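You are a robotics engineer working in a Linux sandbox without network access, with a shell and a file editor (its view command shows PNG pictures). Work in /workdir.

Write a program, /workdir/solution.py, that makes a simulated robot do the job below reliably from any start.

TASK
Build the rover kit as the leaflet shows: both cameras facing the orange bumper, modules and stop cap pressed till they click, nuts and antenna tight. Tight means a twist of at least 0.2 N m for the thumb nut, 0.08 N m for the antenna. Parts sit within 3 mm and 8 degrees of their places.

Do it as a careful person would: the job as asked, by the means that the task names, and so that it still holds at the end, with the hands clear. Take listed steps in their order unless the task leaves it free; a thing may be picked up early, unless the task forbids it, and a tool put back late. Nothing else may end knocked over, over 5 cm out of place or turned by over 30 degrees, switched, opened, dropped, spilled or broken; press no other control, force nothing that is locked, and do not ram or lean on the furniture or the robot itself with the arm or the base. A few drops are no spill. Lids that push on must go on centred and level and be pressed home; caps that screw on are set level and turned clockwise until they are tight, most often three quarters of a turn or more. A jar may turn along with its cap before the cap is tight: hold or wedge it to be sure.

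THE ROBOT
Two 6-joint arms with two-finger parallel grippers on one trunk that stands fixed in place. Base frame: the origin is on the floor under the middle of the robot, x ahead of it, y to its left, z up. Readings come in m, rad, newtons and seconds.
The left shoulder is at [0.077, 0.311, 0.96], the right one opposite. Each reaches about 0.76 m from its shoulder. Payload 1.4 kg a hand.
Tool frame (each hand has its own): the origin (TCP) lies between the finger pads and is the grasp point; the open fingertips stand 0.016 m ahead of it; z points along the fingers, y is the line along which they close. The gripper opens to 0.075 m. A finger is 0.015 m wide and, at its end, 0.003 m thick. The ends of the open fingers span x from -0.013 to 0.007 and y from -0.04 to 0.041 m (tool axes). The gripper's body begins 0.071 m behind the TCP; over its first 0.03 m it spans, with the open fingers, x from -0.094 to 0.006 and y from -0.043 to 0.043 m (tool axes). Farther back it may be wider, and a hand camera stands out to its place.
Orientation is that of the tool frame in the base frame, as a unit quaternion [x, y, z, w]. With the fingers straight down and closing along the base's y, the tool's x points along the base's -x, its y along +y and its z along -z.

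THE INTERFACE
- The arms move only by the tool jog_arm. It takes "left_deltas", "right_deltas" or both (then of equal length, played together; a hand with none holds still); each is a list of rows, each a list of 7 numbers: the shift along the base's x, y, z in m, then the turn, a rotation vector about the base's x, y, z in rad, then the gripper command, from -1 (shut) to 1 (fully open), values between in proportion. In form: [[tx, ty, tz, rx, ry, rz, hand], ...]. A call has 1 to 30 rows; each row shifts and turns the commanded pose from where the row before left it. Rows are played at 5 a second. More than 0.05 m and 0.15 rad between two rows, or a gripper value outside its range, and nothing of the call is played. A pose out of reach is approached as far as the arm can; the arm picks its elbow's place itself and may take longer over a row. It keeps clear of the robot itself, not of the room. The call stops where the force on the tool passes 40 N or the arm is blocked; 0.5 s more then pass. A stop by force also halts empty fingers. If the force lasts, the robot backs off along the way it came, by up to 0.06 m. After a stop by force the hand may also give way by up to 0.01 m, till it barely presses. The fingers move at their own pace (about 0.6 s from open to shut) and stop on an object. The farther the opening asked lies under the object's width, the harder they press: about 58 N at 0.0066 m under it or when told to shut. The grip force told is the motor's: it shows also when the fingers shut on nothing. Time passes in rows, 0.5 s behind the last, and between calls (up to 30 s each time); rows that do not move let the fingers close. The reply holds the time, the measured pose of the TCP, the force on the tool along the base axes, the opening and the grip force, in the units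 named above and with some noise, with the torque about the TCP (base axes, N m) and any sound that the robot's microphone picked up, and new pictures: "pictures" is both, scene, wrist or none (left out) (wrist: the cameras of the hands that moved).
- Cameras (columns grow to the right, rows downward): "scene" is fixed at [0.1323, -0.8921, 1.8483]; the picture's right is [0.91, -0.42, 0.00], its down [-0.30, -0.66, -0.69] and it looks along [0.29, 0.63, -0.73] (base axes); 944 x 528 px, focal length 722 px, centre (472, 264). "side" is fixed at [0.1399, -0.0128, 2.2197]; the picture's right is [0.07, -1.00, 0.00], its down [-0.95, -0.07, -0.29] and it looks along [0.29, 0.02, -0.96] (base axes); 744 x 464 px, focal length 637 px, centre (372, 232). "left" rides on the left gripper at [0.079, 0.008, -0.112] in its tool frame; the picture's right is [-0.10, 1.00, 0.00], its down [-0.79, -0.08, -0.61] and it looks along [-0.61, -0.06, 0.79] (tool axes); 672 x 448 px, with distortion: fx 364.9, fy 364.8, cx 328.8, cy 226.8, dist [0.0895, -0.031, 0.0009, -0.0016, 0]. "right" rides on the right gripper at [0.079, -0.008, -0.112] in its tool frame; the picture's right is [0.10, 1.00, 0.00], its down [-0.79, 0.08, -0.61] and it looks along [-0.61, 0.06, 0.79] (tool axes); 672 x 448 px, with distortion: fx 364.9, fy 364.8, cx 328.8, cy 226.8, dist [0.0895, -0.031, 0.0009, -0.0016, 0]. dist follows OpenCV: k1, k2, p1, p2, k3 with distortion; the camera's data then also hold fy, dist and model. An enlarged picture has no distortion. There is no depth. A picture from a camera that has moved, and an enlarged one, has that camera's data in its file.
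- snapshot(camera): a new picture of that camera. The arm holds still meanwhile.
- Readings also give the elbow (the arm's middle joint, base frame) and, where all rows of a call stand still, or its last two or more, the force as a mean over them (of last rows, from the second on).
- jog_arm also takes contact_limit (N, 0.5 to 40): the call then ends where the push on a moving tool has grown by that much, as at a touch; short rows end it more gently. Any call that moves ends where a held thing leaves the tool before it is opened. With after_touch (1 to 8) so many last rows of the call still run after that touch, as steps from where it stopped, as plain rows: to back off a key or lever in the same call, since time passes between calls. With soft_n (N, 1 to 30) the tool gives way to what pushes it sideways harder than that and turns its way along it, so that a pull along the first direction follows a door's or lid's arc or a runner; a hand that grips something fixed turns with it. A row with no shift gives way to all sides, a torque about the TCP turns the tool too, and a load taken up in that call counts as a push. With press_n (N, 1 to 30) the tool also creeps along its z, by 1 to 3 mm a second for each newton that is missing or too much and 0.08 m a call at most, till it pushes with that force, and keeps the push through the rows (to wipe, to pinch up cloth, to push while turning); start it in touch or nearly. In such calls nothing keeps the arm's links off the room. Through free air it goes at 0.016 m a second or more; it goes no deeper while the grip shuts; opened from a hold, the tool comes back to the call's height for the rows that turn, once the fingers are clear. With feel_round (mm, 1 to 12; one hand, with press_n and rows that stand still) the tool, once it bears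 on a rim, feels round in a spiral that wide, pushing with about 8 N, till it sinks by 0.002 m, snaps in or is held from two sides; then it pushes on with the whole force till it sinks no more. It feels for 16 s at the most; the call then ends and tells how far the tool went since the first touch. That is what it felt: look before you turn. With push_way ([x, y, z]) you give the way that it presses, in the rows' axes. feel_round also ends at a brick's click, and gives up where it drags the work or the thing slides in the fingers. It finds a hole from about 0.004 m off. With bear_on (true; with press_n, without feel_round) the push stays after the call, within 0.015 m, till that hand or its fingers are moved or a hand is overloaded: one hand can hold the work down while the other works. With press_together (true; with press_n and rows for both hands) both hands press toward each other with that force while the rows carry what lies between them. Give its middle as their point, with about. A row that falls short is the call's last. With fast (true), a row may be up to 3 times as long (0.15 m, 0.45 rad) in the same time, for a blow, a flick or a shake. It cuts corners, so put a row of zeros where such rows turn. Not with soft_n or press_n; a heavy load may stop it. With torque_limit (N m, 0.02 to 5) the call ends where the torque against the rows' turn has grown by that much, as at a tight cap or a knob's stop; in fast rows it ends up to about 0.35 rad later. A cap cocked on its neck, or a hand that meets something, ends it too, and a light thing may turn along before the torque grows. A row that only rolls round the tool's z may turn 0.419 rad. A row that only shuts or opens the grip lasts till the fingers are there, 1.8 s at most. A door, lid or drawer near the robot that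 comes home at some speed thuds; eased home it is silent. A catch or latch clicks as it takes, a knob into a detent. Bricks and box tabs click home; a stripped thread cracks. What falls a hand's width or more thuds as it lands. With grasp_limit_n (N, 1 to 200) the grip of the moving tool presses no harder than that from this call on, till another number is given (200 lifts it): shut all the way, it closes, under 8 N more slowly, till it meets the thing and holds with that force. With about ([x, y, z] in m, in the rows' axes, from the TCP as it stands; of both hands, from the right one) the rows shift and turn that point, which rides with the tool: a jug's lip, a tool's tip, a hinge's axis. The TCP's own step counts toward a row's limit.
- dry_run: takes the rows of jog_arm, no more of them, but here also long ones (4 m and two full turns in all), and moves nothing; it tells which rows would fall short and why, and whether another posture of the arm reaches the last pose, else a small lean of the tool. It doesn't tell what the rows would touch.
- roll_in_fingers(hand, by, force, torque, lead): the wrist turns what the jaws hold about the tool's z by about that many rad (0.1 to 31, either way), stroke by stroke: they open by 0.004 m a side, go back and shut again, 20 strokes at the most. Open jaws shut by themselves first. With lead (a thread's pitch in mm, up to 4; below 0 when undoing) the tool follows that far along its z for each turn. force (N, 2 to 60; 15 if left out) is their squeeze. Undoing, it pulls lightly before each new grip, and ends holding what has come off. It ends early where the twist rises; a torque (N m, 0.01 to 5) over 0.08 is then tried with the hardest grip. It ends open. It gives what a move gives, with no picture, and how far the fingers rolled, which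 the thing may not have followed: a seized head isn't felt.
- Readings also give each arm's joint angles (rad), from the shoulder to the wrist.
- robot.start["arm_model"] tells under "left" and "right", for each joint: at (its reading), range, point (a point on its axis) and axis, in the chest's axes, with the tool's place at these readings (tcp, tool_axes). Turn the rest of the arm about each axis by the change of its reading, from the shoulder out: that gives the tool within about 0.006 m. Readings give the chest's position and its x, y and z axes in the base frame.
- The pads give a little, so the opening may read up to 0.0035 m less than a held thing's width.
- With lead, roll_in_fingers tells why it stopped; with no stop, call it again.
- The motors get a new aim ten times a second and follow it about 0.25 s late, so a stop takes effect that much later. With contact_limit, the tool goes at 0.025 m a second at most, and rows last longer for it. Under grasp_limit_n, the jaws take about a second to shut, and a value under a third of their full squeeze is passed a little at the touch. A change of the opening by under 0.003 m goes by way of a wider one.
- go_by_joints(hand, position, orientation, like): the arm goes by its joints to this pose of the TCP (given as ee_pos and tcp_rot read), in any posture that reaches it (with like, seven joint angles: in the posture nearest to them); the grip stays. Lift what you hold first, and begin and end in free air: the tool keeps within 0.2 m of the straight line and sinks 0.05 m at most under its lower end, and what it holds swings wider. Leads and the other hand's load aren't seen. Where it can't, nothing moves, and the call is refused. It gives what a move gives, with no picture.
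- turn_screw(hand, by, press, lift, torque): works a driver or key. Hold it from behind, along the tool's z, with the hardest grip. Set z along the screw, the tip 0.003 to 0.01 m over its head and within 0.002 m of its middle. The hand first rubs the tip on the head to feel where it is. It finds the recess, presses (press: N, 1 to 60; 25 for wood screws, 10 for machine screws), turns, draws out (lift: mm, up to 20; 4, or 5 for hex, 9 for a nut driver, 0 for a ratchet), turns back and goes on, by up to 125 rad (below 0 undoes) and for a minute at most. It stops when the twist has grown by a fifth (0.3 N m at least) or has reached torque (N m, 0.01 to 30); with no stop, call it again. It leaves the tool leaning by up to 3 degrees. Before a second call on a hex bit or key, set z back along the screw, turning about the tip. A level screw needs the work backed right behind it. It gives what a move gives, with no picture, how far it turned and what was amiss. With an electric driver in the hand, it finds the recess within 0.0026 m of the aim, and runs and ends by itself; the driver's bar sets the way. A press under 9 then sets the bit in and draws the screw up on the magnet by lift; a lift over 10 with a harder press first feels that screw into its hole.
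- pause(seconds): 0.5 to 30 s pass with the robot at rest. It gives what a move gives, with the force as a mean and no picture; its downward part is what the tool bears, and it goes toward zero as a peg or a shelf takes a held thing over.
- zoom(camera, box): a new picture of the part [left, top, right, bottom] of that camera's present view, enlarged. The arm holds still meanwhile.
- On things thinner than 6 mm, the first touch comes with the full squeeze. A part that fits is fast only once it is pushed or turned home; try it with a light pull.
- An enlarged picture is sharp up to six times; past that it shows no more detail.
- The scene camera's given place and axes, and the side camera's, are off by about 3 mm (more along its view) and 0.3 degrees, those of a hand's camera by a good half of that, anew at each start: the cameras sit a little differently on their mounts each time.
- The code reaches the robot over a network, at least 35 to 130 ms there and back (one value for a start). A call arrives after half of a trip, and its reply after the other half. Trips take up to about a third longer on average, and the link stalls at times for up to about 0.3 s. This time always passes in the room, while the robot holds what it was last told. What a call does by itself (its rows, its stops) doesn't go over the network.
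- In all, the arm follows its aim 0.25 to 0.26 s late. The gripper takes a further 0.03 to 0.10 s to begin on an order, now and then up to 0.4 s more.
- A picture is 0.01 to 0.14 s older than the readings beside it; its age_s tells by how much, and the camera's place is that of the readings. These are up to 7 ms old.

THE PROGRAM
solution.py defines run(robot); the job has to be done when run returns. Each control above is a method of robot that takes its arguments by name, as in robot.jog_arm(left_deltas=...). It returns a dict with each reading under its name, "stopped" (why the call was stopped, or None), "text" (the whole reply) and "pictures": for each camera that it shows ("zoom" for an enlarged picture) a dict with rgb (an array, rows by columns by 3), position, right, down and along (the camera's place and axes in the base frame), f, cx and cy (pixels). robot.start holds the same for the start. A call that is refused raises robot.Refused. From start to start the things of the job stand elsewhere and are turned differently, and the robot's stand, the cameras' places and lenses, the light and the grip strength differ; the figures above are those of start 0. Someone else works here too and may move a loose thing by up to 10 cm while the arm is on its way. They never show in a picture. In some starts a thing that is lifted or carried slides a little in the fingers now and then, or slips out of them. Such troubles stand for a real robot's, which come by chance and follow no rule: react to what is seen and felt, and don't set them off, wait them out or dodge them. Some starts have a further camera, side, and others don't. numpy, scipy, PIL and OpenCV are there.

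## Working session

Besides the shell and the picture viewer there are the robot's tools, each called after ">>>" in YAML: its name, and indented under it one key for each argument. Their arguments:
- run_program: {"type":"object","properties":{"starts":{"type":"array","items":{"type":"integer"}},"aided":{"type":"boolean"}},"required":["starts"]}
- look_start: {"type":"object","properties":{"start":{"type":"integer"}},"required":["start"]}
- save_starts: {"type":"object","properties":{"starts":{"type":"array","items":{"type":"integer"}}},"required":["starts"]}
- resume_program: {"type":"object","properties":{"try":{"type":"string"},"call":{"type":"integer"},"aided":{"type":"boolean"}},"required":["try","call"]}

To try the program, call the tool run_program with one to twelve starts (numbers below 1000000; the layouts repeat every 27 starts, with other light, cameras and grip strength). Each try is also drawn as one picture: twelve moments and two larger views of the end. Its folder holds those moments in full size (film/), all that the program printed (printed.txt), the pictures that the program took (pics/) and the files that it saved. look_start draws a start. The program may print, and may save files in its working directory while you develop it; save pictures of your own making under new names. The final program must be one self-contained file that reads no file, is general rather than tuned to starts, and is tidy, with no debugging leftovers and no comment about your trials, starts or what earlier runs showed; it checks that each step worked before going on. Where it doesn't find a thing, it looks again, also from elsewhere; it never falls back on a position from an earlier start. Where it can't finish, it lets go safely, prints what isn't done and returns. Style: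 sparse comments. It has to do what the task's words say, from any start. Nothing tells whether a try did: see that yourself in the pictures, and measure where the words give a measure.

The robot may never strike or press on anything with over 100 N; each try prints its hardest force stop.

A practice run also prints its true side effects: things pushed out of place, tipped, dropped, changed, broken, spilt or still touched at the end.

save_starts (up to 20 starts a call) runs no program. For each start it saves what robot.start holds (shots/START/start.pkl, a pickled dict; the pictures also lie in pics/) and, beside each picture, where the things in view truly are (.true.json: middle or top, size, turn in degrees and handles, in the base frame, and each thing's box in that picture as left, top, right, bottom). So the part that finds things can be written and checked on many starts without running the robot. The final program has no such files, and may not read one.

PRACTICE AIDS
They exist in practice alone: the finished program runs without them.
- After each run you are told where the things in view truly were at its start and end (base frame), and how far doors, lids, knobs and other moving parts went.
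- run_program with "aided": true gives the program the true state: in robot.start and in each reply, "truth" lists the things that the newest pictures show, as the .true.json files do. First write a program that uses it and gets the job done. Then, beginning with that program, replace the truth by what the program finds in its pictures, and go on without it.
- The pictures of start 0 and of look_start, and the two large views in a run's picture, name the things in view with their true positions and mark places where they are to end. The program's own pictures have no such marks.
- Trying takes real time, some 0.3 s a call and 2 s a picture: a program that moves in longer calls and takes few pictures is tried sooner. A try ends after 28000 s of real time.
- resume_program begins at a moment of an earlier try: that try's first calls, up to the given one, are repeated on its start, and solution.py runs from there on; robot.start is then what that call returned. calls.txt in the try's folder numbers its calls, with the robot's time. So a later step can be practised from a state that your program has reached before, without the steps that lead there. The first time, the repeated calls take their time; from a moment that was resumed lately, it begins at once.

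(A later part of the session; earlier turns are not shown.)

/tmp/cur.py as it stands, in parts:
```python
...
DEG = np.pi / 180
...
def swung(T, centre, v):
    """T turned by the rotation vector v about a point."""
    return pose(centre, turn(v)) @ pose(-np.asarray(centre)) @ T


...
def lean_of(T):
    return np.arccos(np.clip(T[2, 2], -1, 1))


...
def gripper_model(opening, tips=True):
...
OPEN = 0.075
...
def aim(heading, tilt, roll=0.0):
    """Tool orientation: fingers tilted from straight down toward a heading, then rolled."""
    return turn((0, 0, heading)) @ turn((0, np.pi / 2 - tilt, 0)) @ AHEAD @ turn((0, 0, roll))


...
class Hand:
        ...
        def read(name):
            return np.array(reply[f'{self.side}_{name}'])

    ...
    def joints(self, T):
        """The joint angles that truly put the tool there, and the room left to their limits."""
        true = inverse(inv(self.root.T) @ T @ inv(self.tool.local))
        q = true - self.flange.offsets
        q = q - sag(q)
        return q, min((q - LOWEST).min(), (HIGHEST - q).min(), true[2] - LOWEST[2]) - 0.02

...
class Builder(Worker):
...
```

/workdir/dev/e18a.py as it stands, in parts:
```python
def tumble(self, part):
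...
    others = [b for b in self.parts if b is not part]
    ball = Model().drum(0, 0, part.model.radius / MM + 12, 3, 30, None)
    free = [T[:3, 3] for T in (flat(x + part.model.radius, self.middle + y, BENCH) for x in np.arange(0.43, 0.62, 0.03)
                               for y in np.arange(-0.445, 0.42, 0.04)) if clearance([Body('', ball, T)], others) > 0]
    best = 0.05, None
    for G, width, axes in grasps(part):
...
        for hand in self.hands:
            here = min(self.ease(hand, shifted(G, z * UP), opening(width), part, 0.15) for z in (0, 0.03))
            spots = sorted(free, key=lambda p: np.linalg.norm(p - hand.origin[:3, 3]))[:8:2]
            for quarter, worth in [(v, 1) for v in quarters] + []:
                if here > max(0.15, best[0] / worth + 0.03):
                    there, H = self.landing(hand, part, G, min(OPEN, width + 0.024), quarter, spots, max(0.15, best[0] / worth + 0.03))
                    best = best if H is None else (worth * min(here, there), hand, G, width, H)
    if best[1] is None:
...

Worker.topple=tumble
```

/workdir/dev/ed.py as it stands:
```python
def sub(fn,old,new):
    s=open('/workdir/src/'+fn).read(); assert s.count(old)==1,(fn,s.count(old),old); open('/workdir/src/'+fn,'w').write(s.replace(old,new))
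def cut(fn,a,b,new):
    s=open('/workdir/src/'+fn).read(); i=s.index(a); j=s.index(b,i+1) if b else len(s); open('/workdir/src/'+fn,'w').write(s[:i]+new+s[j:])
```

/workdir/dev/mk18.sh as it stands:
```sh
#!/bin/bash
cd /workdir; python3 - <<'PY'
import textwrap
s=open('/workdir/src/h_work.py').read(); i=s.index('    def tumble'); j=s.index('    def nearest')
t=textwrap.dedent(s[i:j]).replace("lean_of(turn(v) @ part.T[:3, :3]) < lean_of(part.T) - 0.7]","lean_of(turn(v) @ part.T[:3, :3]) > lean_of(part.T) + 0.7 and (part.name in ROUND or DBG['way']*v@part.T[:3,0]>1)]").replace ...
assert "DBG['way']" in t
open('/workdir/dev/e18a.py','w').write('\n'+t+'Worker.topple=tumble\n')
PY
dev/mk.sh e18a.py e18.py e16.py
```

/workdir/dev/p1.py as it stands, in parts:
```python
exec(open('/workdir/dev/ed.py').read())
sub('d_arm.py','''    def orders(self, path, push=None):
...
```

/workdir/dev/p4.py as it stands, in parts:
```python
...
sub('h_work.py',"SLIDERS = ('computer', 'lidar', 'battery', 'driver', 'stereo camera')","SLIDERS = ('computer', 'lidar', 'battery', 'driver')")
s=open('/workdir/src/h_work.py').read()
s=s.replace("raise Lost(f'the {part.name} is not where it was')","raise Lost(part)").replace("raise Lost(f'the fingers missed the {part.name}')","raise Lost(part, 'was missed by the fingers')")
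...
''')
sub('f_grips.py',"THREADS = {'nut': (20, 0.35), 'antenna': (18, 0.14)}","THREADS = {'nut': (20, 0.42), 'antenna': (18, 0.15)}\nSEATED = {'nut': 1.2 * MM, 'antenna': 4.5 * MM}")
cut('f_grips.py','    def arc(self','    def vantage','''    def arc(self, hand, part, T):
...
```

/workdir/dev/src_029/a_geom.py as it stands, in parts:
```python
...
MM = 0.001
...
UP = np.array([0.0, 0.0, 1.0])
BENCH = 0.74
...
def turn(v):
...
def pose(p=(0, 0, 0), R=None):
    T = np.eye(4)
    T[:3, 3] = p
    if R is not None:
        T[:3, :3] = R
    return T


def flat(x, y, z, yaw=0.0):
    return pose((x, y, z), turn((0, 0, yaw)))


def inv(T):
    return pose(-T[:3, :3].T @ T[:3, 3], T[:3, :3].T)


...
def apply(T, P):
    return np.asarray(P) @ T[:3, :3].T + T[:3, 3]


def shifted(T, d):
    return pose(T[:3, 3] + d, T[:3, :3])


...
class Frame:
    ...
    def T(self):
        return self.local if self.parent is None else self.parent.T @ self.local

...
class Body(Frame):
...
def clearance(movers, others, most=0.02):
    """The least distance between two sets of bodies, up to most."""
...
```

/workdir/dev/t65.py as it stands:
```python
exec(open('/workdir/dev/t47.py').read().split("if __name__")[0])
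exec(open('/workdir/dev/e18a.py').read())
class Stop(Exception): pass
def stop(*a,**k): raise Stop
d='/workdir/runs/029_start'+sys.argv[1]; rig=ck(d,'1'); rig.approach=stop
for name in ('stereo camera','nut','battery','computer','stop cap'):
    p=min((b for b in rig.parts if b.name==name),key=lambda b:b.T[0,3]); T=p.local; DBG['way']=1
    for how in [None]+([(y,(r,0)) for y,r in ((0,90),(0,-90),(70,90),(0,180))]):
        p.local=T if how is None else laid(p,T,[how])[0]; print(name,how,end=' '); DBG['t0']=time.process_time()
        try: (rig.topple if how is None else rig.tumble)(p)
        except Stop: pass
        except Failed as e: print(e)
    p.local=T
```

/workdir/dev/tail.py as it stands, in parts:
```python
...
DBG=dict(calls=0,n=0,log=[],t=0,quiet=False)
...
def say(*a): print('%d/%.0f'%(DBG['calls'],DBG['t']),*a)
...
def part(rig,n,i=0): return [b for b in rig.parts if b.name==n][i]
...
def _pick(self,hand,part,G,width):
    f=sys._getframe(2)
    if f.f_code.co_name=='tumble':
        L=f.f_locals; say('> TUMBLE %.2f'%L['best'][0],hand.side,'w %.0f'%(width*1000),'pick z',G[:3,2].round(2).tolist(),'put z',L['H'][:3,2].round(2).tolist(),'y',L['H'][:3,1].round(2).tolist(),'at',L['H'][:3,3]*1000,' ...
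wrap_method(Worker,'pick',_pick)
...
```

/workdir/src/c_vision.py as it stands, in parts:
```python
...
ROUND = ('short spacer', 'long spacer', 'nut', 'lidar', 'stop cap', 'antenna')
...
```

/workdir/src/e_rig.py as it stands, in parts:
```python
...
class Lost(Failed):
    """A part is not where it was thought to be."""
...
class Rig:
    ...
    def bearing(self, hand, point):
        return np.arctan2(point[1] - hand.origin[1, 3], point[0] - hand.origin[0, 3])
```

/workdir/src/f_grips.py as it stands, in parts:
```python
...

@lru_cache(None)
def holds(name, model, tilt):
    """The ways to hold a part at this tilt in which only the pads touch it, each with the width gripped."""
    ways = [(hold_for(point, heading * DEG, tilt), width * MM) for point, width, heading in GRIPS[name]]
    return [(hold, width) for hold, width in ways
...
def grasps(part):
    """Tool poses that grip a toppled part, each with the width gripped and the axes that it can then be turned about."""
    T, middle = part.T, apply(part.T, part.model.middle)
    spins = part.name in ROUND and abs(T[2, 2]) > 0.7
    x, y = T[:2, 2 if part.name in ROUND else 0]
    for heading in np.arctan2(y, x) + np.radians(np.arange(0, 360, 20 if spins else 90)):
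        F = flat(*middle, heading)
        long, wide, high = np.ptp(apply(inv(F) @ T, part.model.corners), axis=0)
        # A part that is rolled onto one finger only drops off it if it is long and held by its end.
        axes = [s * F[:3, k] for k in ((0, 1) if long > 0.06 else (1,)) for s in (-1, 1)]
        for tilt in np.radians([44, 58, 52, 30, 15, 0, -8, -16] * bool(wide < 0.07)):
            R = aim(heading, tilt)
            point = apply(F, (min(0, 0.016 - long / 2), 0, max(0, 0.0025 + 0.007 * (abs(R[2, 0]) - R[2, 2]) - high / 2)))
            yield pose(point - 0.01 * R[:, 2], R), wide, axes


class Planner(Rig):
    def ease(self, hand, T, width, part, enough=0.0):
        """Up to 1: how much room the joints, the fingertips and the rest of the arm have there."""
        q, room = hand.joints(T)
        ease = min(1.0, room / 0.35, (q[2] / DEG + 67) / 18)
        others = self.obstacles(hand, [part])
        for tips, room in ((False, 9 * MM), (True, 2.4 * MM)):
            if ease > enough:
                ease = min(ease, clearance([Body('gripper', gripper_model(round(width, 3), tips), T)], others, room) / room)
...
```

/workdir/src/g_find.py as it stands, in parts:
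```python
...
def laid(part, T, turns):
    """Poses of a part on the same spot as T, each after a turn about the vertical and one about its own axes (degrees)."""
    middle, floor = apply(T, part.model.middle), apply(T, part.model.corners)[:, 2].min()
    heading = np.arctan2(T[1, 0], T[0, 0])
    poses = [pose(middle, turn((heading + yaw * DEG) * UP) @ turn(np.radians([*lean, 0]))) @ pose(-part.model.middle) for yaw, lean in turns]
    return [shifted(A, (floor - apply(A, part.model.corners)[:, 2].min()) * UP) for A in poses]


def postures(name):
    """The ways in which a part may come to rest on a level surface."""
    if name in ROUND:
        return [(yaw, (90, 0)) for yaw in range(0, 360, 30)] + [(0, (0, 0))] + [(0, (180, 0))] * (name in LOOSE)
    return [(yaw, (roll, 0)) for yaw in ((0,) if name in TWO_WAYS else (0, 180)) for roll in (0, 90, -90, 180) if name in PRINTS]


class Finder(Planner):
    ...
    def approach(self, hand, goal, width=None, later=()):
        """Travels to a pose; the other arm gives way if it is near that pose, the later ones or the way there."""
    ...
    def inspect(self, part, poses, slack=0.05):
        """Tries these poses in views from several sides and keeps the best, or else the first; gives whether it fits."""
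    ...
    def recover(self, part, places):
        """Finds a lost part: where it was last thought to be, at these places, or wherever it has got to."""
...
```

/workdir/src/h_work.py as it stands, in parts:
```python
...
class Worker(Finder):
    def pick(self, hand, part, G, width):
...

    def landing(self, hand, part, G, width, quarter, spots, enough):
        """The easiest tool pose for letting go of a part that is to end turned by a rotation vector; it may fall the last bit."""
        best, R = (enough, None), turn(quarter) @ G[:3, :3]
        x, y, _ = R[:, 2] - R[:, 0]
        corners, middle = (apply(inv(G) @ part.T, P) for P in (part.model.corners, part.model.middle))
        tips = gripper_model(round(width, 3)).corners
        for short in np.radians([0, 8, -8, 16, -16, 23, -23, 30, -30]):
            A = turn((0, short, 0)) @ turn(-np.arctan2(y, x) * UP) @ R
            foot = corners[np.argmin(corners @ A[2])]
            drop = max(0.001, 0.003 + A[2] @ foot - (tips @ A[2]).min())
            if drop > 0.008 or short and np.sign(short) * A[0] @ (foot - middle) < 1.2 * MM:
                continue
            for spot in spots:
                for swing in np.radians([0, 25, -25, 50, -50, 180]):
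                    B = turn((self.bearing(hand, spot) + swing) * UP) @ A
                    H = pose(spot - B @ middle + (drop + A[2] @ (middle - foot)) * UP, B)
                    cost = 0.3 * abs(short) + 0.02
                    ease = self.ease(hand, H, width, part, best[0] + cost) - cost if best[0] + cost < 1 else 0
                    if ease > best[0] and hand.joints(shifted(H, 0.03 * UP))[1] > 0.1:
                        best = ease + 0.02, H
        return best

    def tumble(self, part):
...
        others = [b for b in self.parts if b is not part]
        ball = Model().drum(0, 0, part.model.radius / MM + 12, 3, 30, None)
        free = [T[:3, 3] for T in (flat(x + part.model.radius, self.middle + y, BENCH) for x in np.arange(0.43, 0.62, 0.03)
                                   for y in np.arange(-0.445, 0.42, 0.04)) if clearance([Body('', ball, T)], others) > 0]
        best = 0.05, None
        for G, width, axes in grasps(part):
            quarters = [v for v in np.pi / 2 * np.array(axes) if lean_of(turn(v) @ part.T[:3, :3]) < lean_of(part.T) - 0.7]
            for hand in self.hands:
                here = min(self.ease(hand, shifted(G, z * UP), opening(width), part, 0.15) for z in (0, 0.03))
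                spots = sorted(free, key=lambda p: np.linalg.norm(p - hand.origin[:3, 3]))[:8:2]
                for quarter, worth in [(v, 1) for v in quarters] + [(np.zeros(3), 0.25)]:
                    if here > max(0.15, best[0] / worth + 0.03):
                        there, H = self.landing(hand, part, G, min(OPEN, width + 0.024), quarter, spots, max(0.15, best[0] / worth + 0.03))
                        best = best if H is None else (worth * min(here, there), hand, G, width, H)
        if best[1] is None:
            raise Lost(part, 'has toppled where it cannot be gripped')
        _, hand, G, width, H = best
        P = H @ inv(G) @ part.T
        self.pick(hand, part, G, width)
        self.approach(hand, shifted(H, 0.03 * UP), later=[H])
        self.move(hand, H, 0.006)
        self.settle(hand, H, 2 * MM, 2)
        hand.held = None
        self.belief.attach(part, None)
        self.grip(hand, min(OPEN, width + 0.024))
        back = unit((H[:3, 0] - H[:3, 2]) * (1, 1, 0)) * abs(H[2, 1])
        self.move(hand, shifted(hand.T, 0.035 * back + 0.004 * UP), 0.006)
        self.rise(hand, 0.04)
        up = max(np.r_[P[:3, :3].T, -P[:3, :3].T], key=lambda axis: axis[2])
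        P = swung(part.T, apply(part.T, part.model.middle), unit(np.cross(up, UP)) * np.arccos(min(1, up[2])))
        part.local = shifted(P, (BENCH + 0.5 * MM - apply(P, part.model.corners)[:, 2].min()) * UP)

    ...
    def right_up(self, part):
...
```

```bash
cd /workdir; cat > /tmp/e3.py <<'EOF'
exec(open('/workdir/dev/ed.py').read())
cut('f_grips.py',"        # A part that is rolled","class Planner","""        for tilt in np.radians([44, 58, 52, 30, 15, 0, -8, -16] * bool(wide < 0.07)):
            R = aim(heading, tilt)
            G = pose(middle + max(0, 0.0025 + 0.007 * (abs(R[2, 0]) - R[2, 2]) - high / 2) * UP - 0.01 * R[:, 2], R)
            yield G, wide, [F[:3, 1], -F[:3, 1]]
            if long > 0.06:
                # A part that is rolled onto one finger only drops off it if it is held by its end.
                yield shifted(G, (0.016 - long / 2) * F[:3, 0]), wide, [F[:3, 0], -F[:3, 0]]


""")
cut('h_work.py',"    def landing(","        best = 0.05, None","""    def landing(self, hand, part, G, width, quarter, enough):
        \"\"\"The easiest tool pose for letting go of a part, so that it falls the rest of a turn, and the pose in which it lands.\"\"\"
        best, hold, R = (enough, None, None), inv(G) @ part.T, turn(quarter) @ G[:3, :3]
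        R = turn(-np.arctan2(*(R[1::-1, 2] - R[1::-1, 0])) * UP) @ R
        corners, middle = apply(hold, part.model.corners), apply(hold, part.model.middle)
        others = [b for b in self.parts if b is not part]

        def above(A, spot, drop):
            return pose(spot - A @ middle + (drop + A[2] @ middle - (corners @ A[2]).min()) * UP, A)

        leans = []
        for short in np.radians([0, 8, -8, 16, -16, 23, -23, 30, -30, 37, 44]):
            A = turn((0, short, 0)) @ R
            foot = corners[np.argmin(corners @ A[2])]
            drop = max(MM, 0.005 + A[2] @ foot - (gripper_model(round(width, 3)).corners @ A[2]).min())
            if drop < 0.008 and (not short or np.sign(short) * A[0] @ (foot - middle) > 1.2 * MM):
                leans.append((A, drop, 0.3 * abs(short) + 0.02))
        for spot in self.clearings(hand, part) if leans else ():
            for swing in np.radians([0, 25, -25, 50, -50, 180]):
                Z = turn((self.bearing(hand, spot) + swing) * UP)
                landed = above(Z @ R, spot, 0.5 * MM) @ hold
                for A, drop, cost in leans:
                    H = above(Z @ A, spot, drop)
                    ease = self.ease(hand, H, width, part, best[0] + cost) - cost if best[0] + cost < 1 else 0
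                    if ease > best[0] and hand.joints(shifted(H, 0.03 * UP))[1] > 0.1:
                        best = (ease + 0.02, H, landed) if clearance([Body('', part.model, landed)], others) > 0.012 else best
        return best

    def clearings(self, hand, part):
        \"\"\"Some open points on the bench near a hand's shoulder.\"\"\"
        others, disc = [b for b in self.parts if b is not part], self.models['lidar']
        grid = [flat(x + part.model.radius, self.middle + y, BENCH) for x in np.arange(0.43, 0.62, 0.04) for y in np.arange(-0.445, 0.42, 0.04)]
        grid.sort(key=lambda T: np.linalg.norm(T[:2, 3] - hand.origin[:2, 3]))
        return list(islice((T[:3, 3] for T in grid if clearance([Body('', disc, T)], others, 0.003) > 0.002), 8))

    def tumble(self, part):
        \"\"\"Turns a toppled part a quarter toward upright, or else sets it down where that is easier.\"\"\"
""")
cut('h_work.py',"                spots = sorted(free","        self.pick(hand, part, G, width)\n        self.approach(hand, shifted(H","""                for quarter, worth in [(v, 1) for v in quarters] + [(np.zeros(3), 0.25)]:
                    enough = max(0.15, best[0] / worth + 0.03)
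                    if here > enough:
                        there, *way = self.landing(hand, part, G, min(OPEN, width + 0.024), quarter, enough)
                        best = (worth * min(here, there), hand, G, width, *way) if there > enough else best
        if best[1] is None:
            raise Lost(part, 'has toppled where it cannot be gripped')
        _, hand, G, width, H, landed = best
""")
cut('h_work.py',"        up = max(np.r_[P","    def nearest","""        part.local = landed

""")
sub('a_geom.py',"lru_cache\n\nimport cv2","lru_cache\nfrom itertools import islice\n\nimport cv2")
EOF
python3 /tmp/e3.py; sed -i "s/lean_of(L\['P'\])/lean_of(L['H']@inv(G)@part.T)/" dev/tail.py; dev/mk18.sh; sed -i "s/'battery','computer','stop cap')/'battery')/" dev/t65.py;  export OMP_NUM_THREADS=1; (timeout 100 python3 dev/t65.py 85 > /tmp/a.txt 2>&1 &  timeout 100 python3 dev/t65.py 113 > /tmp/b.txt 2>&1; wait); cat /tmp/a.txt /tmp/b.txt | cut -c1-220
```

```text
stereo camera None 33/0 > TUMBLE 0.66 right w 24 pick z [0.1, -0.49, -0.87] put z [0.34, 0.8, -0.49] y [0.68, 0.16, 0.72] at [ 453.34 -208.22  804.31] lean 0 -> 80 0.7s
stereo camera (0, (90, 0)) 33/0 > TUMBLE 0.69 right w 25 pick z [0.1, -0.49, -0.87] put z [0.84, -0.24, -0.49] y [-0.55, -0.43, -0.72] at [ 457.93 -217.85  805.02] lean 90 -> 44 0.6s
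stereo camera (0, (-90, 0)) 33/0 > TUMBLE 0.71 right w 25 pick z [0.1, -0.49, -0.87] put z [0.34, 0.8, -0.49] y [0.68, 0.16, 0.72] at [ 453.34 -208.28  805.12] lean 90 -> 44 0.8s
stereo camera (70, (90, 0)) 33/0 > TUMBLE 0.73 right w 25 pick z [0.69, -0.11, -0.72] put z [0.84, -0.24, -0.49] y [-0.55, -0.43, -0.72] at [ 453.07 -212.74  804.78] lean 90 -> 44 0.4s
stereo camera (0, (180, 0)) 33/0 > TUMBLE 0.96 right w 24 pick z [-0.05, 0.27, -0.96] put z [0.85, 0.34, -0.41] y [-0.37, 0.93, -0.0] at [ 468.58 -326.2   790.11] lean 180 -> 98 0.9s
nut None the nut has toppled where it cannot be gripped
nut (0, (90, 0)) 33/0 > TUMBLE 0.91 right w 25 pick z [0.85, -0.0, -0.53] put z [-0.27, -0.07, -0.96] y [-0.27, 0.96, -0.0] at [ 447.58 -362.05  762.51] lean 90 -> 16 0.3s
nut (0, (-90, 0)) 33/0 > TUMBLE 0.81 right w 25 pick z [0.0, -0.0, -1.0] put z [0.79, -0.13, -0.6] y [0.16, 0.99, 0.0] at [ 437.04 -361.51  760.52] lean 90 -> 37 0.1s
nut (70, (90, 0)) 33/0 > TUMBLE 0.81 right w 25 pick z [-0.0, -0.0, -1.0] put z [0.79, -0.13, -0.6] y [0.16, 0.99, -0.0] at [ 437.04 -361.51  760.52] lean 90 -> 37 0.2s
nut (0, (180, 0)) 33/0 > TUMBLE 0.92 right w 25 pick z [0.8, -0.29, -0.53] put z [-0.23, -0.16, -0.96] y [-0.57, 0.82, -0.0] at [ 450.45 -398.93  766.06] lean 180 -> 106 1.1s
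battery None 33/0 > TUMBLE 0.84 left w 68 pick z [0.0, -0.0, -1.0] put z [0.87, 0.04, -0.5] y [-0.04, 1.0, 0.0] at [461.65 316.84 772.1 ] lean 0 -> 60 0.2s
battery (0, (90, 0)) 33/0 > TUMBLE 0.88 left w 68 pick z [0.83, -0.18, -0.53] put z [-0.14, -0.07, -0.99] y [-0.46, 0.89, -0.0] at [471.69 317.92 768.96] lean 90 -> 23 0.4s
battery (0, (-90, 0)) 33/0 > TUMBLE 0.84 left w 68 pick z [0.0, -0.0, -1.0] put z [0.87, 0.04, -0.5] y [-0.04, 1.0, 0.0] at [461.65 316.84 772.1 ] lean 90 -> 30 0.3s
battery (70, (90, 0)) 33/0 > TUMBLE 0.84 left w 68 pick z [0.42, 0.67, -0.62] put z [-0.14, -0.01, -0.99] y [-0.04, 1.0, -0.0] at [471.69 317.26 770.29] lean 90 -> 30 0.3s
battery (0, (180, 0)) 33/0 > TUMBLE 0.92 left w 36 pick z [0.06, 0.27, -0.96] put z [0.85, 0.04, -0.53] y [-0.04, 1.0, 0.0] at [461.83 316.85 782.29] lean 180 -> 106 0.4s
stereo camera None 39/0 > TUMBLE 0.67 right w 24 pick z [0.15, 0.77, -0.62] put z [0.77, -0.41, -0.49] y [-0.62, -0.31, -0.72] at [ 450.14 -293.26  804.42] lean 0 -> 95 0.5s
stereo camera (0, (90, 0)) 39/0 > TUMBLE 0.72 right w 25 pick z [0.15, 0.77, -0.62] put z [0.15, 0.86, -0.49] y [0.62, 0.31, 0.72] at [ 459.51 -312.3   805.26] lean 90 -> 44 0.5s
stereo camera (0, (-90, 0)) 39/0 > TUMBLE 0.67 right w 25 pick z [0.13, 0.68, -0.72] put z [0.77, -0.41, -0.49] y [-0.62, -0.31, -0.72] at [ 451.53 -296.44  804.79] lean 90 -> 44 0.6s
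stereo camera (70, (90, 0)) 39/0 > TUMBLE 0.81 right w 25 pick z [0.73, -0.44, -0.53] put z [0.89, -0.15, -0.43] y [-0.45, -0.4, -0.8] at [ 447.88 -179.93  803.15] lean 90 -> 37 1.3s
stereo camera (0, (180, 0)) 39/0 > TUMBLE 0.72 right w 24 pick z [0.15, 0.77, -0.62] put z [-0.33, 0.38, -0.87] y [0.75, 0.66, -0.0] at [ 480.35 -295.46  794.7 ] lean 180 -> 98 0.7s
nut None 39/0 > TUMBLE 0.38 right w 25 pick z [0.73, -0.43, -0.53] put z [-0.41, -0.34, -0.85] y [-0.64, 0.77, 0.0] at [ 452.22 -365.69  762.17] lean 0 -> 90 0.7s
nut (0, (90, 0)) 39/0 > TUMBLE 0.88 right w 25 pick z [0.69, -0.0, -0.72] put z [-0.39, 0.03, -0.92] y [0.08, 1.0, 0.0] at [ 448.82 -332.02  762.53] lean 90 -> 23 0.2s
nut (0, (-90, 0)) 39/0 > TUMBLE 0.88 right w 25 pick z [-0.28, 0.0, -0.96] put z [0.49, 0.61, -0.63] y [-0.78, 0.63, 0.0] at [ 440.06 -297.75  760.82] lean 90 -> 23 0.1s
nut (70, (90, 0)) 39/0 > TUMBLE 0.81 right w 25 pick z [-0.0, -0.0, -1.0] put z [0.5, 0.62, -0.6] y [-0.78, 0.63, -0.0] at [ 439.92 -297.92  760.52] lean 90 -> 37 0.1s
nut (0, (180, 0)) 39/0 > TUMBLE 0.92 right w 25 pick z [0.6, -0.51, -0.62] put z [-0.37, -0.01, -0.93] y [-0.02, 1.0, -0.0] at [ 452.83 -291.52  765.75] lean 180 -> 106 0.8s
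battery None 39/0 > TUMBLE 0.84 left w 68 pick z [0.0, 0.0, -1.0] put z [0.87, 0.02, -0.5] y [-0.02, 1.0, 0.0] at [461.64 308.13 772.1 ] lean 0 -> 60 0.2s
battery (0, (90, 0)) 39/0 > TUMBLE 0.88 left w 68 pick z [0.78, 0.11, -0.62] put z [-0.16, -0.2, -0.97] y [-0.78, 0.63, 0.0] at [471.92 310.32 768.74] lean 90 -> 23 0.4s
battery (0, (-90, 0)) 39/0 > TUMBLE 0.84 left w 68 pick z [0.0, 0.0, -1.0] put z [0.87, 0.02, -0.5] y [-0.02, 1.0, 0.0] at [461.64 308.13 772.1 ] lean 90 -> 30 0.4s
battery (70, (90, 0)) 39/0 > TUMBLE 0.92 left w 68 pick z [0.06, 0.27, -0.96] put z [0.85, 0.02, -0.53] y [-0.02, 1.0, 0.0] at [461.82 308.14 766.53] lean 90 -> 16 0.4s
battery (0, (180, 0)) 39/0 > TUMBLE 0.92 left w 36 pick z [-0.04, 0.27, -0.96] put z [0.85, 0.02, -0.53] y [-0.02, 1.0, 0.0] at [461.82 308.14 782.29] lean 180 -> 106 0.4s
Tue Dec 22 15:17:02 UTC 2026
```

```bash
cd /workdir; cat > /tmp/e4.py <<'EOF'
exec(open('/workdir/dev/ed.py').read())
cut('h_work.py',"        others = [b for b in self.parts if b is not part]\n\n        def above","    def clearings","""        others, leans = [b for b in self.parts if b is not part], []
        for short in np.radians([0, 8, -8, 16, -16, 23, -23, 30, -30, 37, 44]):
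            A = turn((0, short, 0)) @ R
            foot = corners[np.argmin(corners @ A[2])]
            drop = max(MM, 0.004 + A[2] @ foot - (gripper_model(round(width, 3)).corners @ A[2]).min())
            if drop < 0.008 and (not short or np.sign(short) * A[0] @ (foot - middle) > 2.2 * MM):
                leans.append((short, foot, drop))
        for spot in self.clearings(hand, part) if leans else ():
            for swing in np.radians([0, 25, -25, 50, -50, 180]):
                Z = turn((self.bearing(hand, spot) + swing) * UP)
                landed = pose(spot - Z @ R @ middle + ((middle - corners) @ R[2]).max() * UP, Z @ R)
                for short, foot, drop in leans:
                    H, cost = shifted(swung(landed, apply(landed, foot), short * Z[:, 1]), drop * UP), 0.3 * abs(short) + 0.02
                    ease = self.ease(hand, H, width, part, best[0] + cost) - cost if best[0] + cost < 1 else 0
                    if (ease > best[0] and hand.joints(shifted(H, 0.03 * UP))[1] > 0.1
                            and clearance([Body('', part.model, landed @ hold)], others) > 0.012):
                        best = ease + 0.02, H, shifted(landed @ hold, 0.5 * MM * UP)
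        return best

""")
sub('f_grips.py',"            yield G, wide, [F[:3, 1], -F[:3, 1]]\n            if long > 0.06:","            yield G, wide, [F[:3, 1], -F[:3, 1]] if part.name in ROUND or wide > long else []\n            if long > 0.06:")
EOF
python3 /tmp/e4.py; cat > dev/mk18.sh <<'EOF'
#!/bin/bash
cd /workdir; python3 - <<'PY'
import textwrap
s=open('/workdir/src/h_work.py').read(); i=s.index('    def landing'); j=s.index('    def nearest')
t=textwrap.dedent(s[i:j])
for a,b in (("lean_of(turn(v) @ part.T[:3, :3]) < lean_of(part.T) - 0.7]","lean_of(turn(v) @ part.T[:3, :3]) > lean_of(part.T) + 0.7 and (part.name in ROUND or DBG['way']*v@part.T[:3,0]>1)]"),("self.landing(","landing(self,"),("drop = max(MM,","drop = max(0.018 if part.name=='nut' and lean_of(part.T)<0.5 else MM,"),("drop < 0.008","drop < (0.02 if part.name=='nut' else 0.008)"),("2.2 * MM","0.5 * MM")):
    assert a in t,a; t=t.replace(a,b)
open('/workdir/dev/e18a.py','w').write('\n'+t+'Worker.topple=tumble\n')
PY
dev/mk.sh e18a.py e18.py e16.py
EOF
cat > dev/e18.py <<'EOF'
def _st0(self):
    rng=np.random.default_rng(int(self.robot.start['pictures']['scene']['rgb'].sum()))
    def trial(name,times):
        def g():
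            p=min((b for b in self.parts if b.name==name),key=lambda b:b.T[0,3]); DBG['way']=rng.choice([-1,1])
            try:
                for k in range(3):
                    say('> TOPPLE',name,DBG['way']); DBG['t0']=time.process_time(); self.topple(p)
                    if lean_of(p.T)>times*80*DEG: break
                    self.inspect(p,[p.T]+laid(p,p.T,postures(name)))
                p.local=laid(p,p.T,[(0,(0,0))])[0]
                self.recover(p,[]); self.right_up(p); say('> RIGHTED',name)
            except Failed as e:
                say('FAILED',e)
                if any(h.held for h in self.hands): raise
        return name,g
    yield 'look round',self.survey
    yield trial('stereo camera',1+(rng.random()<0.15))
    yield trial('nut',1+(rng.random()<0.3)) if rng.random()<0.6 else trial(str(rng.choice(['battery','battery','stop cap','driver'])),1)
Builder.steps=_st0
EOF
dev/mk18.sh; export OMP_NUM_THREADS=1; (timeout 100 python3 dev/t65.py 85 > /tmp/a.txt 2>&1 &  timeout 100 python3 dev/t65.py 113 > /tmp/b.txt 2>&1; wait); cat /tmp/a.txt /tmp/b.txt | sed 's/pick z.* at//' | cut -c1-120
```

```text
stereo camera None 33/0 > TUMBLE 0.72 right w 24  [ 473.49 -203.53  804.91] lean 0 -> 80 0.6s
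stereo camera (0, (90, 0)) 33/0 > TUMBLE 0.69 right w 25  [ 474.29 -402.15  805.02] lean 90 -> 44 0.7s
stereo camera (0, (-90, 0)) 33/0 > TUMBLE 0.71 right w 25  [ 474.32 -203.39  805.12] lean 90 -> 44 0.7s
stereo camera (70, (90, 0)) 33/0 > TUMBLE 0.72 right w 25  [ 471.62 -392.89  805.26] lean 90 -> 44 0.4s
stereo camera (0, (180, 0)) 33/0 > TUMBLE 0.70 right w 24  [ 473.9  -203.43  804.74] lean 180 -> 100 1.0s
nut None 33/0 > TUMBLE 0.72 right w 25  [ 449.78 -358.62  780.48] lean 0 -> 82 1.0s
nut (0, (90, 0)) 33/0 > TUMBLE 0.92 right w 25  [ 445.17 -362.73  761.51] lean 90 -> 16 0.3s
nut (0, (-90, 0)) 33/0 > TUMBLE 0.84 right w 25  [ 442.12 -362.34  759.67] lean 90 -> 30 0.1s
nut (70, (90, 0)) 33/0 > TUMBLE 0.84 right w 25  [ 442.12 -362.34  759.67] lean 90 -> 30 0.2s
nut (0, (180, 0)) 33/0 > TUMBLE 0.88 right w 25  [ 439.85 -364.23  768.32] lean 180 -> 113 1.1s
battery None 33/0 > TUMBLE 0.84 left w 68  [472.25 317.29 771.1 ] lean 0 -> 60 0.3s
battery (0, (90, 0)) 33/0 > TUMBLE 0.87 left w 68  [465.75 317.01 768.96] lean 90 -> 23 0.4s
battery (0, (-90, 0)) 33/0 > TUMBLE 0.84 left w 68  [470.05 317.19 771.1 ] lean 90 -> 30 0.3s
battery (70, (90, 0)) 33/0 > TUMBLE 0.88 left w 68  [468.14 314.41 768.74] lean 90 -> 23 0.3s
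battery (0, (180, 0)) 33/0 > TUMBLE 0.87 left w 68  [464.02 316.94 772.19] lean 180 -> 113 0.4s
stereo camera None 39/0 > TUMBLE 0.73 right w 24  [ 468.57 -284.22  805.02] lean 0 -> 95 0.6s
stereo camera (0, (90, 0)) 39/0 > TUMBLE 0.72 right w 25  [ 478.73 -302.87  805.26] lean 90 -> 44 0.5s
stereo camera (0, (-90, 0)) 39/0 > TUMBLE 0.67 right w 25  [ 470.51 -287.13  804.79] lean 90 -> 44 0.6s
stereo camera (70, (90, 0)) 39/0 > TUMBLE 0.72 right w 25  [ 469.24 -283.53  805.26] lean 90 -> 44 1.4s
stereo camera (0, (180, 0)) 39/0 > TUMBLE 0.73 right w 24  [ 469.65 -260.24  805.02] lean 180 -> 85 0.7s
nut None 39/0 > TUMBLE 0.96 right w 25  [ 449.87 -297.34  780.05] lean 0 -> 82 0.6s
nut (0, (90, 0)) 39/0 > TUMBLE 0.88 right w 25  [ 445.09 -331.71  761.53] lean 90 -> 23 0.2s
nut (0, (-90, 0)) 39/0 > TUMBLE 0.83 right w 25  [ 442.38 -292.95  759.67] lean 90 -> 30 0.1s
nut (70, (90, 0)) 39/0 > TUMBLE 0.83 right w 25  [ 442.38 -292.95  759.67] lean 90 -> 30 0.1s
nut (0, (180, 0)) 39/0 > TUMBLE 0.96 right w 25  [ 450.73 -294.25  764.3 ] lean 180 -> 98 0.9s
battery None 39/0 > TUMBLE 0.84 left w 68  [472.24 308.35 771.11] lean 0 -> 60 0.5s
battery (0, (90, 0)) 39/0 > TUMBLE 0.88 left w 68  [468.08 305.56 768.74] lean 90 -> 23 0.5s
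battery (0, (-90, 0)) 39/0 > TUMBLE 0.84 left w 68  [470.05 308.3  771.1 ] lean 90 -> 30 0.4s
battery (70, (90, 0)) 39/0 > TUMBLE 0.92 left w 68  [465.82 308.22 765.53] lean 90 -> 16 0.4s
battery (0, (180, 0)) 39/0 > TUMBLE 0.88 left w 68  [467.1  304.34 772.04] lean 180 -> 113 0.5s
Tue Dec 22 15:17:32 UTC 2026
```

```bash
cd /workdir; ls src dev | head -150; wc -l src/*.py; cat dev/mk18.sh; cat dev/e18a.py; cat dev/e18.py
```

```text
dev:
an3.py
an5.py
an6.py
an7.py
an8.py
base0.py
batch.py
bundle.py
ck.py
ck.sh
dv.py
e1.py
e10.py
e11.py
e12.py
e13.py
e14.py
e15.py
e16.py
e17.py
e18.py
e18a.py
e2.py
e3.py
e4.py
e5.py
e6.py
e7.py
e8.py
e9.py
ed.py
kin.json
kin0.py
kin1.py
lk.py
mk.sh
mk18.sh
mock.py
mockall.sh
mont.py
ms.sh
p1.py
p2.py
p3.py
p4.py
p5.py
p6.py
p7.py
res.py
rs.sh
sc.py
src_012
src_024
src_025
src_026
src_029
src_ctx5
src_ctx7a
src_ctx9a
stop.py
t1.py
t10.py
t11.py
t12.py
t13.py
t14.py
t15.py
t16.py
t17.py
t18.py
t19.py
t2.py
t20.py
t21.py
t22.py
t23.py
t24.py
t3.py
t30.py
t31.py
t32.py
t4.py
t40.py
t41.py
t42.py
t43.py
t44.py
t45.py
t46.py
t47.py
t48.py
t49.py
t5.py
t50.py
t51.py
t52.py
t53.py
t6.py
t60.py
t61.py
t62.py
t63.py
t64.py
t65.py
t7.py
t8.py
t9.py
tail.py
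w.py
w0.py
w3.py
w7.py
worlds.json
worlds.py
worlds2.py
ws.py

src:
a_geom.py
b_models.py
c_vision.py
d_arm.py
e_rig.py
f_grips.py
g_find.py
h_work.py
i_job.py
   360 src/a_geom.py
    82 src/b_models.py
   346 src/c_vision.py
   205 src/d_arm.py
   219 src/e_rig.py
   202 src/f_grips.py
   319 src/g_find.py
   527 src/h_work.py
   154 src/i_job.py
  2414 total
#!/bin/bash
cd /workdir; python3 - <<'PY'
import textwrap
s=open('/workdir/src/h_work.py').read(); i=s.index('    def landing'); j=s.index('    def nearest')
t=textwrap.dedent(s[i:j])
for a,b in (("lean_of(turn(v) @ part.T[:3, :3]) < lean_of(part.T) - 0.7]","lean_of(turn(v) @ part.T[:3, :3]) > lean_of(part.T) + 0.7 and (part.name in ROUND or DBG['way']*v@part.T[:3,0]>1)]"),("self.landing(","landing(self,"),("drop = max(MM,","drop = max(0.018 if part.name=='nut' and lean_of(part.T)<0.5 else MM,"),("drop < 0.008","drop < (0.02 if part.name=='nut' else 0.008)"),("2.2 * MM","0.5 * MM")):
    assert a in t,a; t=t.replace(a,b)
open('/workdir/dev/e18a.py','w').write('\n'+t+'Worker.topple=tumble\n')
PY
dev/mk.sh e18a.py e18.py e16.py

def landing(self, hand, part, G, width, quarter, enough):
    """The easiest tool pose for letting go of a part, so that it falls the rest of a turn, and the pose in which it lands."""
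    best, hold, R = (enough, None, None), inv(G) @ part.T, turn(quarter) @ G[:3, :3]
    R = turn(-np.arctan2(*(R[1::-1, 2] - R[1::-1, 0])) * UP) @ R
    corners, middle = apply(hold, part.model.corners), apply(hold, part.model.middle)
    others, leans = [b for b in self.parts if b is not part], []
    for short in np.radians([0, 8, -8, 16, -16, 23, -23, 30, -30, 37, 44]):
        A = turn((0, short, 0)) @ R
        foot = corners[np.argmin(corners @ A[2])]
        drop = max(0.018 if part.name=='nut' and lean_of(part.T)<0.5 else MM, 0.004 + A[2] @ foot - (gripper_model(round(width, 3)).corners @ A[2]).min())
        if drop < (0.02 if part.name=='nut' else 0.008) and (not short or np.sign(short) * A[0] @ (foot - middle) > 0.5 * MM):
            leans.append((short, foot, drop))
    for spot in self.clearings(hand, part) if leans else ():
        for swing in np.radians([0, 25, -25, 50, -50, 180]):
            Z = turn((self.bearing(hand, spot) + swing) * UP)
            landed = pose(spot - Z @ R @ middle + ((middle - corners) @ R[2]).max() * UP, Z @ R)
            for short, foot, drop in leans:
                H, cost = shifted(swung(landed, apply(landed, foot), short * Z[:, 1]), drop * UP), 0.3 * abs(short) + 0.02
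                ease = self.ease(hand, H, width, part, best[0] + cost) - cost if best[0] + cost < 1 else 0
                if (ease > best[0] and hand.joints(shifted(H, 0.03 * UP))[1] > 0.1
                        and clearance([Body('', part.model, landed @ hold)], others) > 0.012):
                    best = ease + 0.02, H, shifted(landed @ hold, 0.5 * MM * UP)
    return best

def clearings(self, hand, part):
    """Some open points on the bench near a hand's shoulder."""
    others, disc = [b for b in self.parts if b is not part], self.models['lidar']
    grid = [flat(x + part.model.radius, self.middle + y, BENCH) for x in np.arange(0.43, 0.62, 0.04) for y in np.arange(-0.445, 0.42, 0.04)]
    grid.sort(key=lambda T: np.linalg.norm(T[:2, 3] - hand.origin[:2, 3]))
    return list(islice((T[:3, 3] for T in grid if clearance([Body('', disc, T)], others, 0.003) > 0.002), 8))

def tumble(self, part):
    """Turns a toppled part a quarter toward upright, or else sets it down where that is easier."""
    best = 0.05, None
    for G, width, axes in grasps(part):
        quarters = [v for v in np.pi / 2 * np.array(axes) if lean_of(turn(v) @ part.T[:3, :3]) > lean_of(part.T) + 0.7 and (part.name in ROUND or DBG['way']*v@part.T[:3,0]>1)]
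        for hand in self.hands:
            here = min(self.ease(hand, shifted(G, z * UP), opening(width), part, 0.15) for z in (0, 0.03))
            for quarter, worth in [(v, 1) for v in quarters] + [(np.zeros(3), 0.25)]:
                enough = max(0.15, best[0] / worth + 0.03)
                if here > enough:
                    there, *way = landing(self,hand, part, G, min(OPEN, width + 0.024), quarter, enough)
                    best = (worth * min(here, there), hand, G, width, *way) if there > enough else best
    if best[1] is None:
        raise Lost(part, 'has toppled where it cannot be gripped')
    _, hand, G, width, H, landed = best
    self.pick(hand, part, G, width)
    self.approach(hand, shifted(H, 0.03 * UP), later=[H])
    self.move(hand, H, 0.006)
    self.settle(hand, H, 2 * MM, 2)
    hand.held = None
    self.belief.attach(part, None)
    self.grip(hand, min(OPEN, width + 0.024))
    back = unit((H[:3, 0] - H[:3, 2]) * (1, 1, 0)) * abs(H[2, 1])
    self.move(hand, shifted(hand.T, 0.035 * back + 0.004 * UP), 0.006)
    self.rise(hand, 0.04)
    part.local = landed

Worker.topple=tumble
def _st0(self):
    rng=np.random.default_rng(int(self.robot.start['pictures']['scene']['rgb'].sum()))
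    def trial(name,times):
        def g():
            p=min((b for b in self.parts if b.name==name),key=lambda b:b.T[0,3]); DBG['way']=rng.choice([-1,1])
            try:
                for k in range(3):
                    say('> TOPPLE',name,DBG['way']); DBG['t0']=time.process_time(); self.topple(p)
                    if lean_of(p.T)>times*80*DEG: break
                    self.inspect(p,[p.T]+laid(p,p.T,postures(name)))
                p.local=laid(p,p.T,[(0,(0,0))])[0]
                self.recover(p,[]); self.right_up(p); say('> RIGHTED',name)
            except Failed as e:
                say('FAILED',e)
                if any(h.held for h in self.hands): raise
        return name,g
    yield 'look round',self.survey
    yield trial('stereo camera',1+(rng.random()<0.15))
    yield trial('nut',1+(rng.random()<0.3)) if rng.random()<0.6 else trial(str(rng.choice(['battery','battery','stop cap','driver'])),1)
Builder.steps=_st0
```

```bash
cd /workdir; dev/mk18.sh; python3 -c "import ast;ast.parse(open('solution.py').read())"; wc solution.py; cat dev/e16.py; cat dev/mk.sh
```

```text
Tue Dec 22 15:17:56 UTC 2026
  2665  16888 135236 solution.py

_steps=Builder.steps
def _st(self):
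    for i,(n,f) in enumerate(_steps(self)):
        def g(i=i,n=n,f=f):
            if DBG['calls']: checkpoint(self,'%d %s'%(i,n))
            DBG['seat']=None; DBG['elbow']=[]; DBG['rig']=self
            f(); DBG['elbow'] and say('ELBOW %.0f %s %s'%min(DBG['elbow']))
        yield n,g
Builder.steps=_st
_run=run
def run(robot):
    try:
        _run(Spy(robot)); rig=DBG['rig']; checkpoint(rig,'end'); p=apply(rig.named('base').T,(0,0,0.13))
        for c in ('scene','left','right'): cv2.imwrite('end_%s.jpg'%c,rig.picture(c,p,0.33).rgb[::(1 if c=='scene' else -1),::(1 if c=='scene' else -1),::-1])
    except Exception: say('CRASH',traceback.format_exc())
    finally: pickle.dump(DBG['log'],open('log.pkl','wb')); say('wall',{k:round(v) for k,v in DBG.get('wall',{}).items()},'cpu %.0f'%time.process_time()); print(' '*1500)
#!/bin/bash
cd /workdir; cat src/[a-y]_*.py dev/tail.py "${@/#/dev/}" > solution.py; python3 -m py_compile solution.py; date
```

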